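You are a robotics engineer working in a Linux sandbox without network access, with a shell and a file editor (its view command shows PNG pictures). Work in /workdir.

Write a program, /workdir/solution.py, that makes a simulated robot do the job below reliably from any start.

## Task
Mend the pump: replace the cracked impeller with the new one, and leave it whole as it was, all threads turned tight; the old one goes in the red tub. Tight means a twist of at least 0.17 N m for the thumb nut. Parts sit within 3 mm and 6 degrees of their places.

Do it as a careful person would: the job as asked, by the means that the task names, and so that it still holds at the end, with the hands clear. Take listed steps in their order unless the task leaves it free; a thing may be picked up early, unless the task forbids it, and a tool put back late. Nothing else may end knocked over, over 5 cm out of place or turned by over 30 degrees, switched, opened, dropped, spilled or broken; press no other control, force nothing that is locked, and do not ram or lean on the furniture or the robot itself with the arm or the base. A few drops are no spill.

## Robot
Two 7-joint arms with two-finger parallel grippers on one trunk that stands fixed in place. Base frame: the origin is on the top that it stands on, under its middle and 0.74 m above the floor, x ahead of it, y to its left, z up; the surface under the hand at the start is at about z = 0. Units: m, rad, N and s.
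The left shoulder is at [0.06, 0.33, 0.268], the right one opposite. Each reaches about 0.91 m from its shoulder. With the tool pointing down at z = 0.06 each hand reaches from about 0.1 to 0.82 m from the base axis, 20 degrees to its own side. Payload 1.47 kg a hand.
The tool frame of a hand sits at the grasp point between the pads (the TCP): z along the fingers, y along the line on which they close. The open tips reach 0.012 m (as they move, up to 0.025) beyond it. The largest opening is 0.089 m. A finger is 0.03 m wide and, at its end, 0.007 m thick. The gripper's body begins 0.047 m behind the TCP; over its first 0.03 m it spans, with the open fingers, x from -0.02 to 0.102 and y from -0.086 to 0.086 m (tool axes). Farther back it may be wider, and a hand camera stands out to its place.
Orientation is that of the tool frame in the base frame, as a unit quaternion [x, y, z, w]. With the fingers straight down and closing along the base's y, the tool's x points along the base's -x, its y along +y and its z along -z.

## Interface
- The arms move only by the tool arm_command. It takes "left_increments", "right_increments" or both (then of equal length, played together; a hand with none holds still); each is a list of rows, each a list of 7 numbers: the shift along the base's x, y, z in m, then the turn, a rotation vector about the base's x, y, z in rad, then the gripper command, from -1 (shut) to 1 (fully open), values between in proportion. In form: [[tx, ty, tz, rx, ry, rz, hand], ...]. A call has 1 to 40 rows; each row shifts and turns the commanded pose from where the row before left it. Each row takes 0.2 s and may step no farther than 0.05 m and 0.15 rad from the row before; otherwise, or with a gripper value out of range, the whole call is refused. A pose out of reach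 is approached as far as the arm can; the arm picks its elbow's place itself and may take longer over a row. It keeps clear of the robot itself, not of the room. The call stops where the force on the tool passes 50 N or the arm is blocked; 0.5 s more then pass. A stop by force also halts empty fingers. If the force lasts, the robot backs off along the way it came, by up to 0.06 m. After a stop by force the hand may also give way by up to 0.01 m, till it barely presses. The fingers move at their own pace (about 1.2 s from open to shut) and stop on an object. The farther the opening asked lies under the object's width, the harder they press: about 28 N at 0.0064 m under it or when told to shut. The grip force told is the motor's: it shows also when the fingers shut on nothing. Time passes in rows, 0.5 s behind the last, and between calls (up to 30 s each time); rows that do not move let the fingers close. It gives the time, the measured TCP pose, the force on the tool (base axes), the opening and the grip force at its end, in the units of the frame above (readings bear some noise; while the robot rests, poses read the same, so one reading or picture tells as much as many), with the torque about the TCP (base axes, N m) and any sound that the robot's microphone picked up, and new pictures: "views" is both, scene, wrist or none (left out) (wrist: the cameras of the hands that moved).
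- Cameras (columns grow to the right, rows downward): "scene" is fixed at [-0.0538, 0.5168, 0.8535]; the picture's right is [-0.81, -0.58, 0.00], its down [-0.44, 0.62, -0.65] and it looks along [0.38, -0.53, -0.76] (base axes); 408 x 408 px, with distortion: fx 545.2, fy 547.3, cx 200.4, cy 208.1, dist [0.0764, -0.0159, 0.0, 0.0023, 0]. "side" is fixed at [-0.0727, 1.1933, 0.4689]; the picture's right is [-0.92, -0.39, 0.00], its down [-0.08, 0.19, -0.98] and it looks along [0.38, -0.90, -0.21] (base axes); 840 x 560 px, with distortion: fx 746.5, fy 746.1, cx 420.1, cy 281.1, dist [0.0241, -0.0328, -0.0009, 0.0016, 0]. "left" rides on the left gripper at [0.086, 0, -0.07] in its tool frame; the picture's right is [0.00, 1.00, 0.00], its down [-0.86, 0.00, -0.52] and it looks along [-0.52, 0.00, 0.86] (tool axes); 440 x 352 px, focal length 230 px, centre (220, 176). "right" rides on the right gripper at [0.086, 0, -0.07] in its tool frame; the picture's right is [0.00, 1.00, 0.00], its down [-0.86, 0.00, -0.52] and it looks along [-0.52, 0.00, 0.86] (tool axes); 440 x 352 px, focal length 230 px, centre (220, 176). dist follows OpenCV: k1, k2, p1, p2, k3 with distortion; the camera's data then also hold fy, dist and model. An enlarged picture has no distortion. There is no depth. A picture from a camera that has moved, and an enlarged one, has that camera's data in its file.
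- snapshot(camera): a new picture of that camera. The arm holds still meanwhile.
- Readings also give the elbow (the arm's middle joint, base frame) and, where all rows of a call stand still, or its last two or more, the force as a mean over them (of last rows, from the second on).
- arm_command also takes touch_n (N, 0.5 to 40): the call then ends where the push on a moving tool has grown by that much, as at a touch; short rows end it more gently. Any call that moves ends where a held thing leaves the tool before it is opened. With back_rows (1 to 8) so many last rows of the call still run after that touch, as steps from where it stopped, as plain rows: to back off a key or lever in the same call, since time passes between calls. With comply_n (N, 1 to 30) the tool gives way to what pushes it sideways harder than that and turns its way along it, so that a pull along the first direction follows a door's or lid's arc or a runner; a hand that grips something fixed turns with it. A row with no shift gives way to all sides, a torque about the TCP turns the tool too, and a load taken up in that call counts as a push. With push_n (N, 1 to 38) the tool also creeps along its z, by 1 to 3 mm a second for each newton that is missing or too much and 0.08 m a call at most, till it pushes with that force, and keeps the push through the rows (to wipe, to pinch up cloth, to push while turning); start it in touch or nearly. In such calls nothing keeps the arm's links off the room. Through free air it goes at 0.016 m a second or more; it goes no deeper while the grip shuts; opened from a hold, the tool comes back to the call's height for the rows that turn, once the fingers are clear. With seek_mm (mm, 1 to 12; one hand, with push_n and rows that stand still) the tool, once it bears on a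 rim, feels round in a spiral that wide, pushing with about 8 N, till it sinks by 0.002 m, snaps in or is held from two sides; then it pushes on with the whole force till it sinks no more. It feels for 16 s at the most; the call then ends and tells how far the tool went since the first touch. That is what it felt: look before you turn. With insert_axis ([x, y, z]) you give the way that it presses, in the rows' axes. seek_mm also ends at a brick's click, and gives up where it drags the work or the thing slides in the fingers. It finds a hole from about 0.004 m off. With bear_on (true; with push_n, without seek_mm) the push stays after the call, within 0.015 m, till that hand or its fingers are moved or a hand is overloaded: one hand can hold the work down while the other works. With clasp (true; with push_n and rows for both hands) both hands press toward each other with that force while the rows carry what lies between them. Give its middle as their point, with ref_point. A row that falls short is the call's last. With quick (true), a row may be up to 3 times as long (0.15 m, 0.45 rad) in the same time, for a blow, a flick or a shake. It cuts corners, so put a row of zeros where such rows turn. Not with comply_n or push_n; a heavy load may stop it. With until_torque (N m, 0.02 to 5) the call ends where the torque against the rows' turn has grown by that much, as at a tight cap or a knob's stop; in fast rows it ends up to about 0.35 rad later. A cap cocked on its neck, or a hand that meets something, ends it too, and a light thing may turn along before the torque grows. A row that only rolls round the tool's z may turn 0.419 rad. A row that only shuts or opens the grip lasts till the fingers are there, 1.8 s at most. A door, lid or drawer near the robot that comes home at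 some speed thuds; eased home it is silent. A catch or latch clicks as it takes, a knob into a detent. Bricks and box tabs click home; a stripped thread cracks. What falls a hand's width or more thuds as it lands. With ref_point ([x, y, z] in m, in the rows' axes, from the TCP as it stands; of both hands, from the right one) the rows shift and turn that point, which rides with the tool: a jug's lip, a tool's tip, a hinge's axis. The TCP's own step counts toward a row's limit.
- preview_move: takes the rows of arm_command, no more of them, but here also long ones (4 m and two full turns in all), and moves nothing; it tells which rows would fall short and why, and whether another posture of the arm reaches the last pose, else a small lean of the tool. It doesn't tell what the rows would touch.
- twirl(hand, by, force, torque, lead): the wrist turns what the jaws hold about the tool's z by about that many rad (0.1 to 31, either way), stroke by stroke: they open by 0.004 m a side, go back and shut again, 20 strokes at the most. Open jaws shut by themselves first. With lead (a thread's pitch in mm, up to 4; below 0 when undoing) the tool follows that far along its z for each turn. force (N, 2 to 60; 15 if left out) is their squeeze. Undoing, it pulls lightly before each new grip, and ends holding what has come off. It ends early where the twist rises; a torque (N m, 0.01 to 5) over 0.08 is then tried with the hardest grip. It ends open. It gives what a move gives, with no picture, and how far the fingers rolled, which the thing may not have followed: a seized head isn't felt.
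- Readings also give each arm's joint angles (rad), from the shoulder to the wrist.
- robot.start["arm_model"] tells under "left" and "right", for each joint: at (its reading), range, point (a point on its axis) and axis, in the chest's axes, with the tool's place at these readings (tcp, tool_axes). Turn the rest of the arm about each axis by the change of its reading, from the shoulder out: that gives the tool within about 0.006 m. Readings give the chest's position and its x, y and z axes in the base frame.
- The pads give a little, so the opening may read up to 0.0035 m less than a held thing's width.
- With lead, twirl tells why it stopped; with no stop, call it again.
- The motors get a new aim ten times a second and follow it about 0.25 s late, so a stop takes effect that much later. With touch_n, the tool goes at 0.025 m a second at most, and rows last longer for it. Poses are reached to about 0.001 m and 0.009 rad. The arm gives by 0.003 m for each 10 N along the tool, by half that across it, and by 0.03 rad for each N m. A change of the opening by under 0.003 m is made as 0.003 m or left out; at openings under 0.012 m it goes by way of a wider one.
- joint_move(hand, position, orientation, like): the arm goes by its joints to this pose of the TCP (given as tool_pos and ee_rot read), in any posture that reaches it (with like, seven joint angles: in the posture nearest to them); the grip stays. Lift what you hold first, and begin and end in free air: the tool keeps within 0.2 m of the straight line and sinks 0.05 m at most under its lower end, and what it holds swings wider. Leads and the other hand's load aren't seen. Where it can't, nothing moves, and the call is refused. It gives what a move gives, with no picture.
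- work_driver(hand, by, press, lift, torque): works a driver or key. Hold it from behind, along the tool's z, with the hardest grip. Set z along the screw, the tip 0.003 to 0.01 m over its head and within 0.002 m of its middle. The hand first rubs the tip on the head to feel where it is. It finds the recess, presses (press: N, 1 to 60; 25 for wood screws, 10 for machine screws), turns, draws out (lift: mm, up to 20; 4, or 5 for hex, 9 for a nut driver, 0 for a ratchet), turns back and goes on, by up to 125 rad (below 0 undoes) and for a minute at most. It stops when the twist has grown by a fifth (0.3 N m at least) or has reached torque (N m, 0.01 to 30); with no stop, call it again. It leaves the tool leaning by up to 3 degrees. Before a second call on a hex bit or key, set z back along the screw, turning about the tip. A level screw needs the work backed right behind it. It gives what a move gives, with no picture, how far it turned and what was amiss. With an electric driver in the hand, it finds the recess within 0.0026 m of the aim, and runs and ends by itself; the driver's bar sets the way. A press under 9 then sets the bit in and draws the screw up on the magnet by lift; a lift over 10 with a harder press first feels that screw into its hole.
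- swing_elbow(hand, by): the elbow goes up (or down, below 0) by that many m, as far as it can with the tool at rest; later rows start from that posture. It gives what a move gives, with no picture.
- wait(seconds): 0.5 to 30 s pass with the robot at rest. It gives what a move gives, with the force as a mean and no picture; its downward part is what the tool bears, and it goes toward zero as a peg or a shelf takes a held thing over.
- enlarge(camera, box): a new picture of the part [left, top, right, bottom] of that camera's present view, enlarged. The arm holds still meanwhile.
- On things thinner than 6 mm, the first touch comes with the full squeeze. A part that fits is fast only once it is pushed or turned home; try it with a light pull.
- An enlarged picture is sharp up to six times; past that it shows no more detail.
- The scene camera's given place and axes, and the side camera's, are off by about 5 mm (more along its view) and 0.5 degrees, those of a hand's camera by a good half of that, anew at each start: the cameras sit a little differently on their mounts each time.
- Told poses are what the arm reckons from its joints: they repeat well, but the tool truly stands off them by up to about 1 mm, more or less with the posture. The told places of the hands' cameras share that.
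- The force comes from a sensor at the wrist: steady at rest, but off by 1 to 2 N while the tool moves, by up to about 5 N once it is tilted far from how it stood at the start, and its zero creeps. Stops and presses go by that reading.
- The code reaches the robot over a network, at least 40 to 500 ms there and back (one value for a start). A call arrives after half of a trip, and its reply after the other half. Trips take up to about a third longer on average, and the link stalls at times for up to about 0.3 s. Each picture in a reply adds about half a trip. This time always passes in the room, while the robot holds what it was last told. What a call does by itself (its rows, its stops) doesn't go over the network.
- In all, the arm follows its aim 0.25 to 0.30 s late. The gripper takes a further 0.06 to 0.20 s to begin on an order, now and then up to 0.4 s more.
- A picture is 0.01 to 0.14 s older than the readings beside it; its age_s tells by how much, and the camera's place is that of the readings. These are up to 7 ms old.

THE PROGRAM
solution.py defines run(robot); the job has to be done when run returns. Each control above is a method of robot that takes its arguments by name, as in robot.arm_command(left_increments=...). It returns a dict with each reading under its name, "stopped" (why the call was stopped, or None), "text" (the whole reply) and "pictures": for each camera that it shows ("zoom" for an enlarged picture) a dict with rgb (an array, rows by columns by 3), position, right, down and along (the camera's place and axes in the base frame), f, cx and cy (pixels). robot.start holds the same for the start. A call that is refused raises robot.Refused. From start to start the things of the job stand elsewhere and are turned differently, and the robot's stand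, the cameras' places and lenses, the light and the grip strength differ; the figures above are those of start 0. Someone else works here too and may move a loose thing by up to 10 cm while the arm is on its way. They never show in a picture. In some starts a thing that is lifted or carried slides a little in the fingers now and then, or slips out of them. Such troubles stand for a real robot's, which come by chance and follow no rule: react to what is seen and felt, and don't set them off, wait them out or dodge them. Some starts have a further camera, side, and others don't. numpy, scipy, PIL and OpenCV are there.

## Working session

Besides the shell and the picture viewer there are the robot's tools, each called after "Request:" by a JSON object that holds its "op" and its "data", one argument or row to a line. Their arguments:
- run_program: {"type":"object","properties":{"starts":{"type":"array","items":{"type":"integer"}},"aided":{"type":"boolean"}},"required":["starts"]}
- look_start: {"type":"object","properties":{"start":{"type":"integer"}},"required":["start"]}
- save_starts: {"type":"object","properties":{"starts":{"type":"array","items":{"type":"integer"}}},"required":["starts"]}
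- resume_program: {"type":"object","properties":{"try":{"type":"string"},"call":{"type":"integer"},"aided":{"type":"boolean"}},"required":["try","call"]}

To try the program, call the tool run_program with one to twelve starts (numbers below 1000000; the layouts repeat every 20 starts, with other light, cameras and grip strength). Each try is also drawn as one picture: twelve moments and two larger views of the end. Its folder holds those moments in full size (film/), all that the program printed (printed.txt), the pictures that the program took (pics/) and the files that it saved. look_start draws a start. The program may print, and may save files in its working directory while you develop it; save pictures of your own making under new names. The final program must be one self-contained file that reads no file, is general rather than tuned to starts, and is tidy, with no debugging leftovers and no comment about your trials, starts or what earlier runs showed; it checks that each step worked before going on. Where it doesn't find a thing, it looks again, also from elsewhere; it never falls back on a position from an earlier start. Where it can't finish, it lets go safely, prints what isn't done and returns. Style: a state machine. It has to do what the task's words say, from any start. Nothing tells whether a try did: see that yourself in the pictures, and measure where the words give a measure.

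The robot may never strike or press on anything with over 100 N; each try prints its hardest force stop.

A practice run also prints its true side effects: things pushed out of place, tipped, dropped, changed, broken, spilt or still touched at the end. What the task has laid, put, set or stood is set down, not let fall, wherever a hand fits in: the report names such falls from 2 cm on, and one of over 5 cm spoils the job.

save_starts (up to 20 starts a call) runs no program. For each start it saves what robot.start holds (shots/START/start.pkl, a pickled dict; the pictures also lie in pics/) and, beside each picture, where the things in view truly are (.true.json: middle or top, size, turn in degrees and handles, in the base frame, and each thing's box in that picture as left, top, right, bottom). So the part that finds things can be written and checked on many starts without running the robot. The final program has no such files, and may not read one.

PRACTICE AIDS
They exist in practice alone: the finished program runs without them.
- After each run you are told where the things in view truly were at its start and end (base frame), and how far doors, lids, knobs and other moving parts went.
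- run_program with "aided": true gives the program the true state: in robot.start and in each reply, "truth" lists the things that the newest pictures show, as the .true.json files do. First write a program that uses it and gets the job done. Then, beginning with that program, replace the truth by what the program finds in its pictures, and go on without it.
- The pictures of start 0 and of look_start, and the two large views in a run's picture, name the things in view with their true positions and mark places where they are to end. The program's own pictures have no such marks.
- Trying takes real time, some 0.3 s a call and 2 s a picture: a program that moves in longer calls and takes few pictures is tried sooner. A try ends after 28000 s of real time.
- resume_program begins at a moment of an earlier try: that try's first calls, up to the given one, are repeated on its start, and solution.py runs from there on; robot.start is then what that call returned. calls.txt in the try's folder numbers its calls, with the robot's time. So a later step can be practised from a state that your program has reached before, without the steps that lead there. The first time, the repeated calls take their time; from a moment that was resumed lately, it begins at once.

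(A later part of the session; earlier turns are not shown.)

View /workdir/w/check106.png

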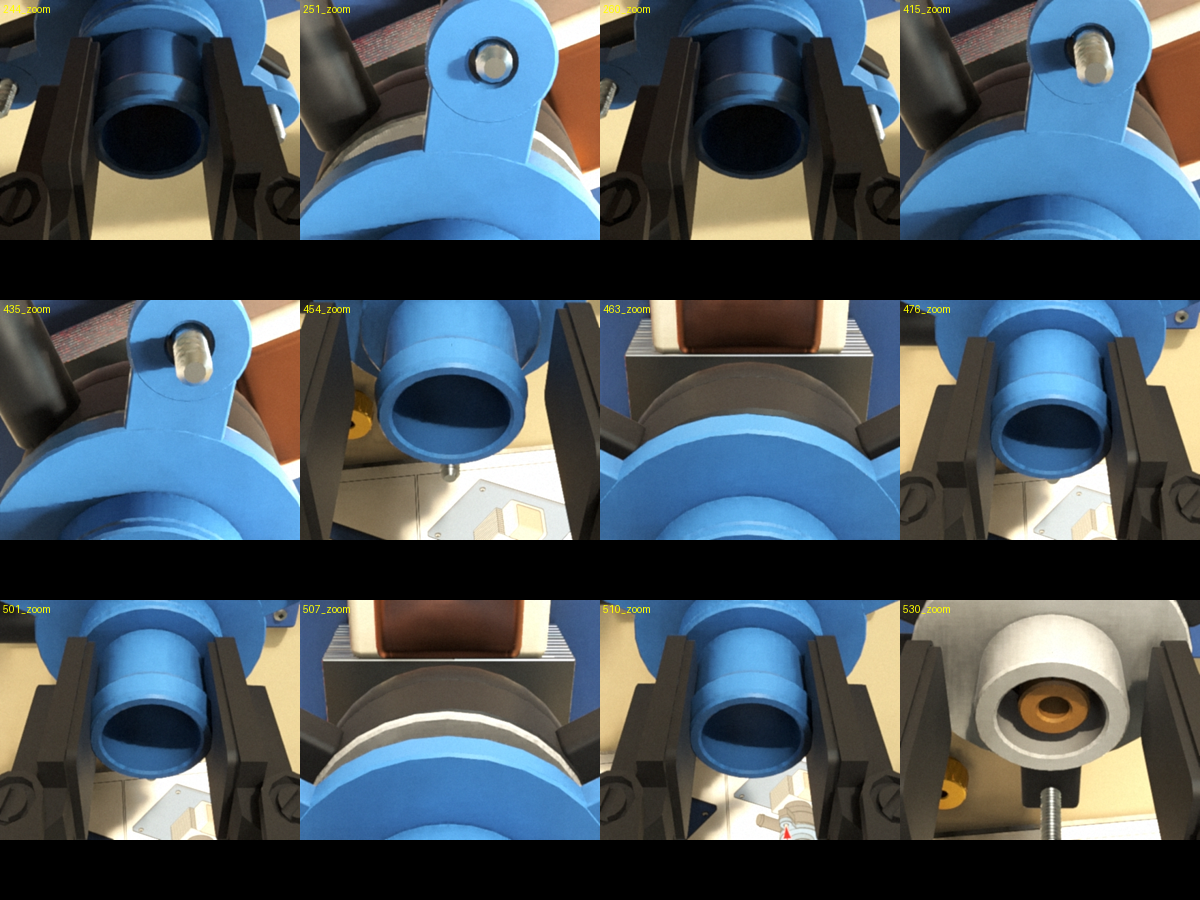

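View /workdir/w/check102.png

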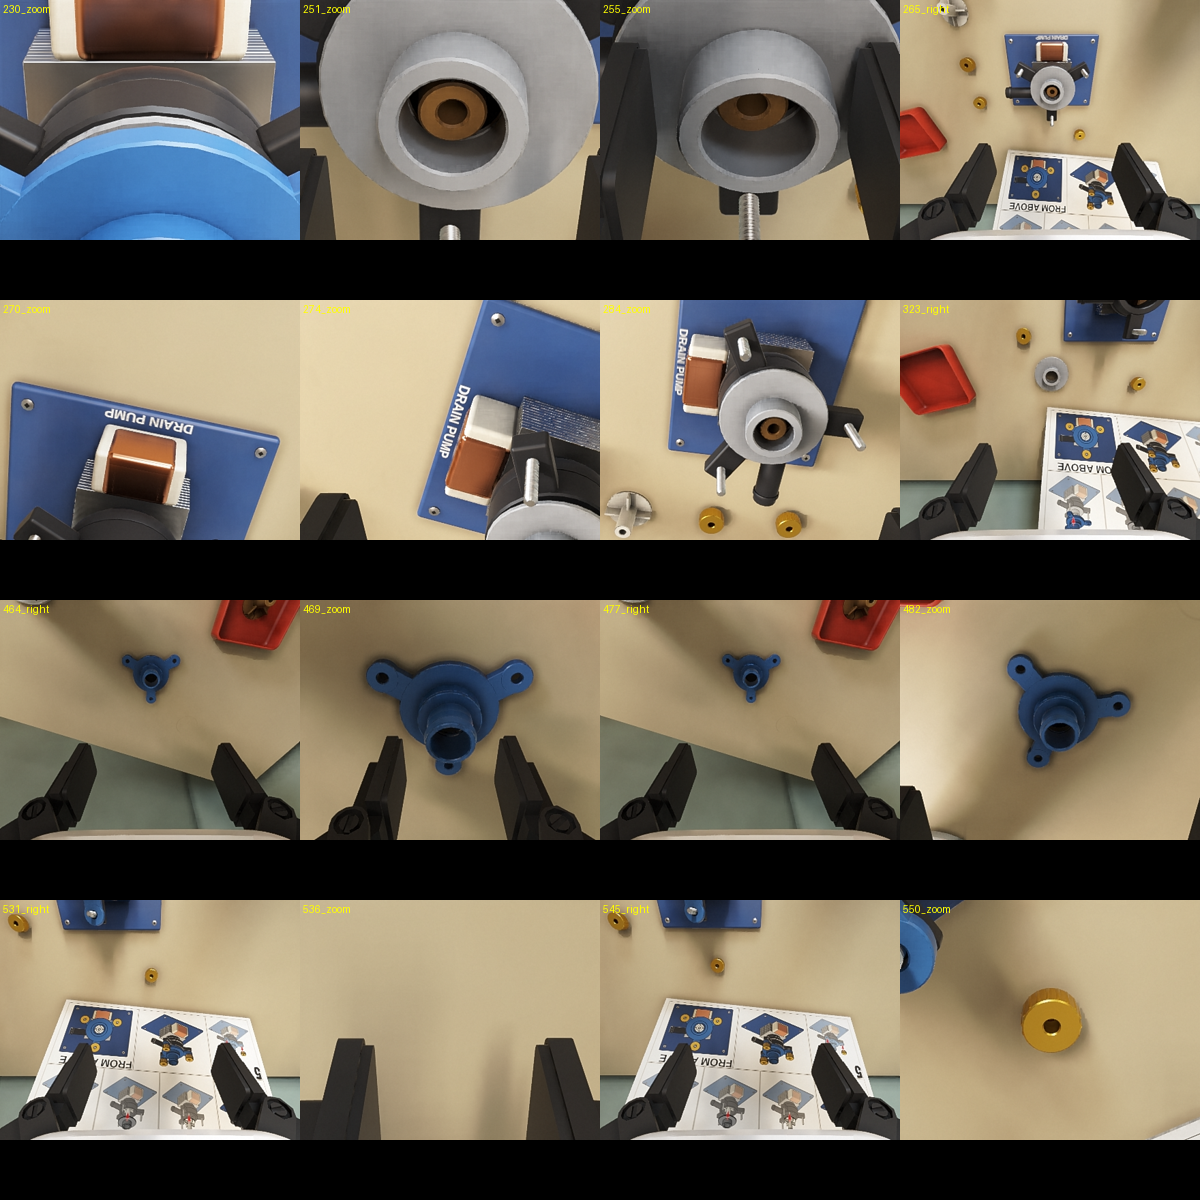

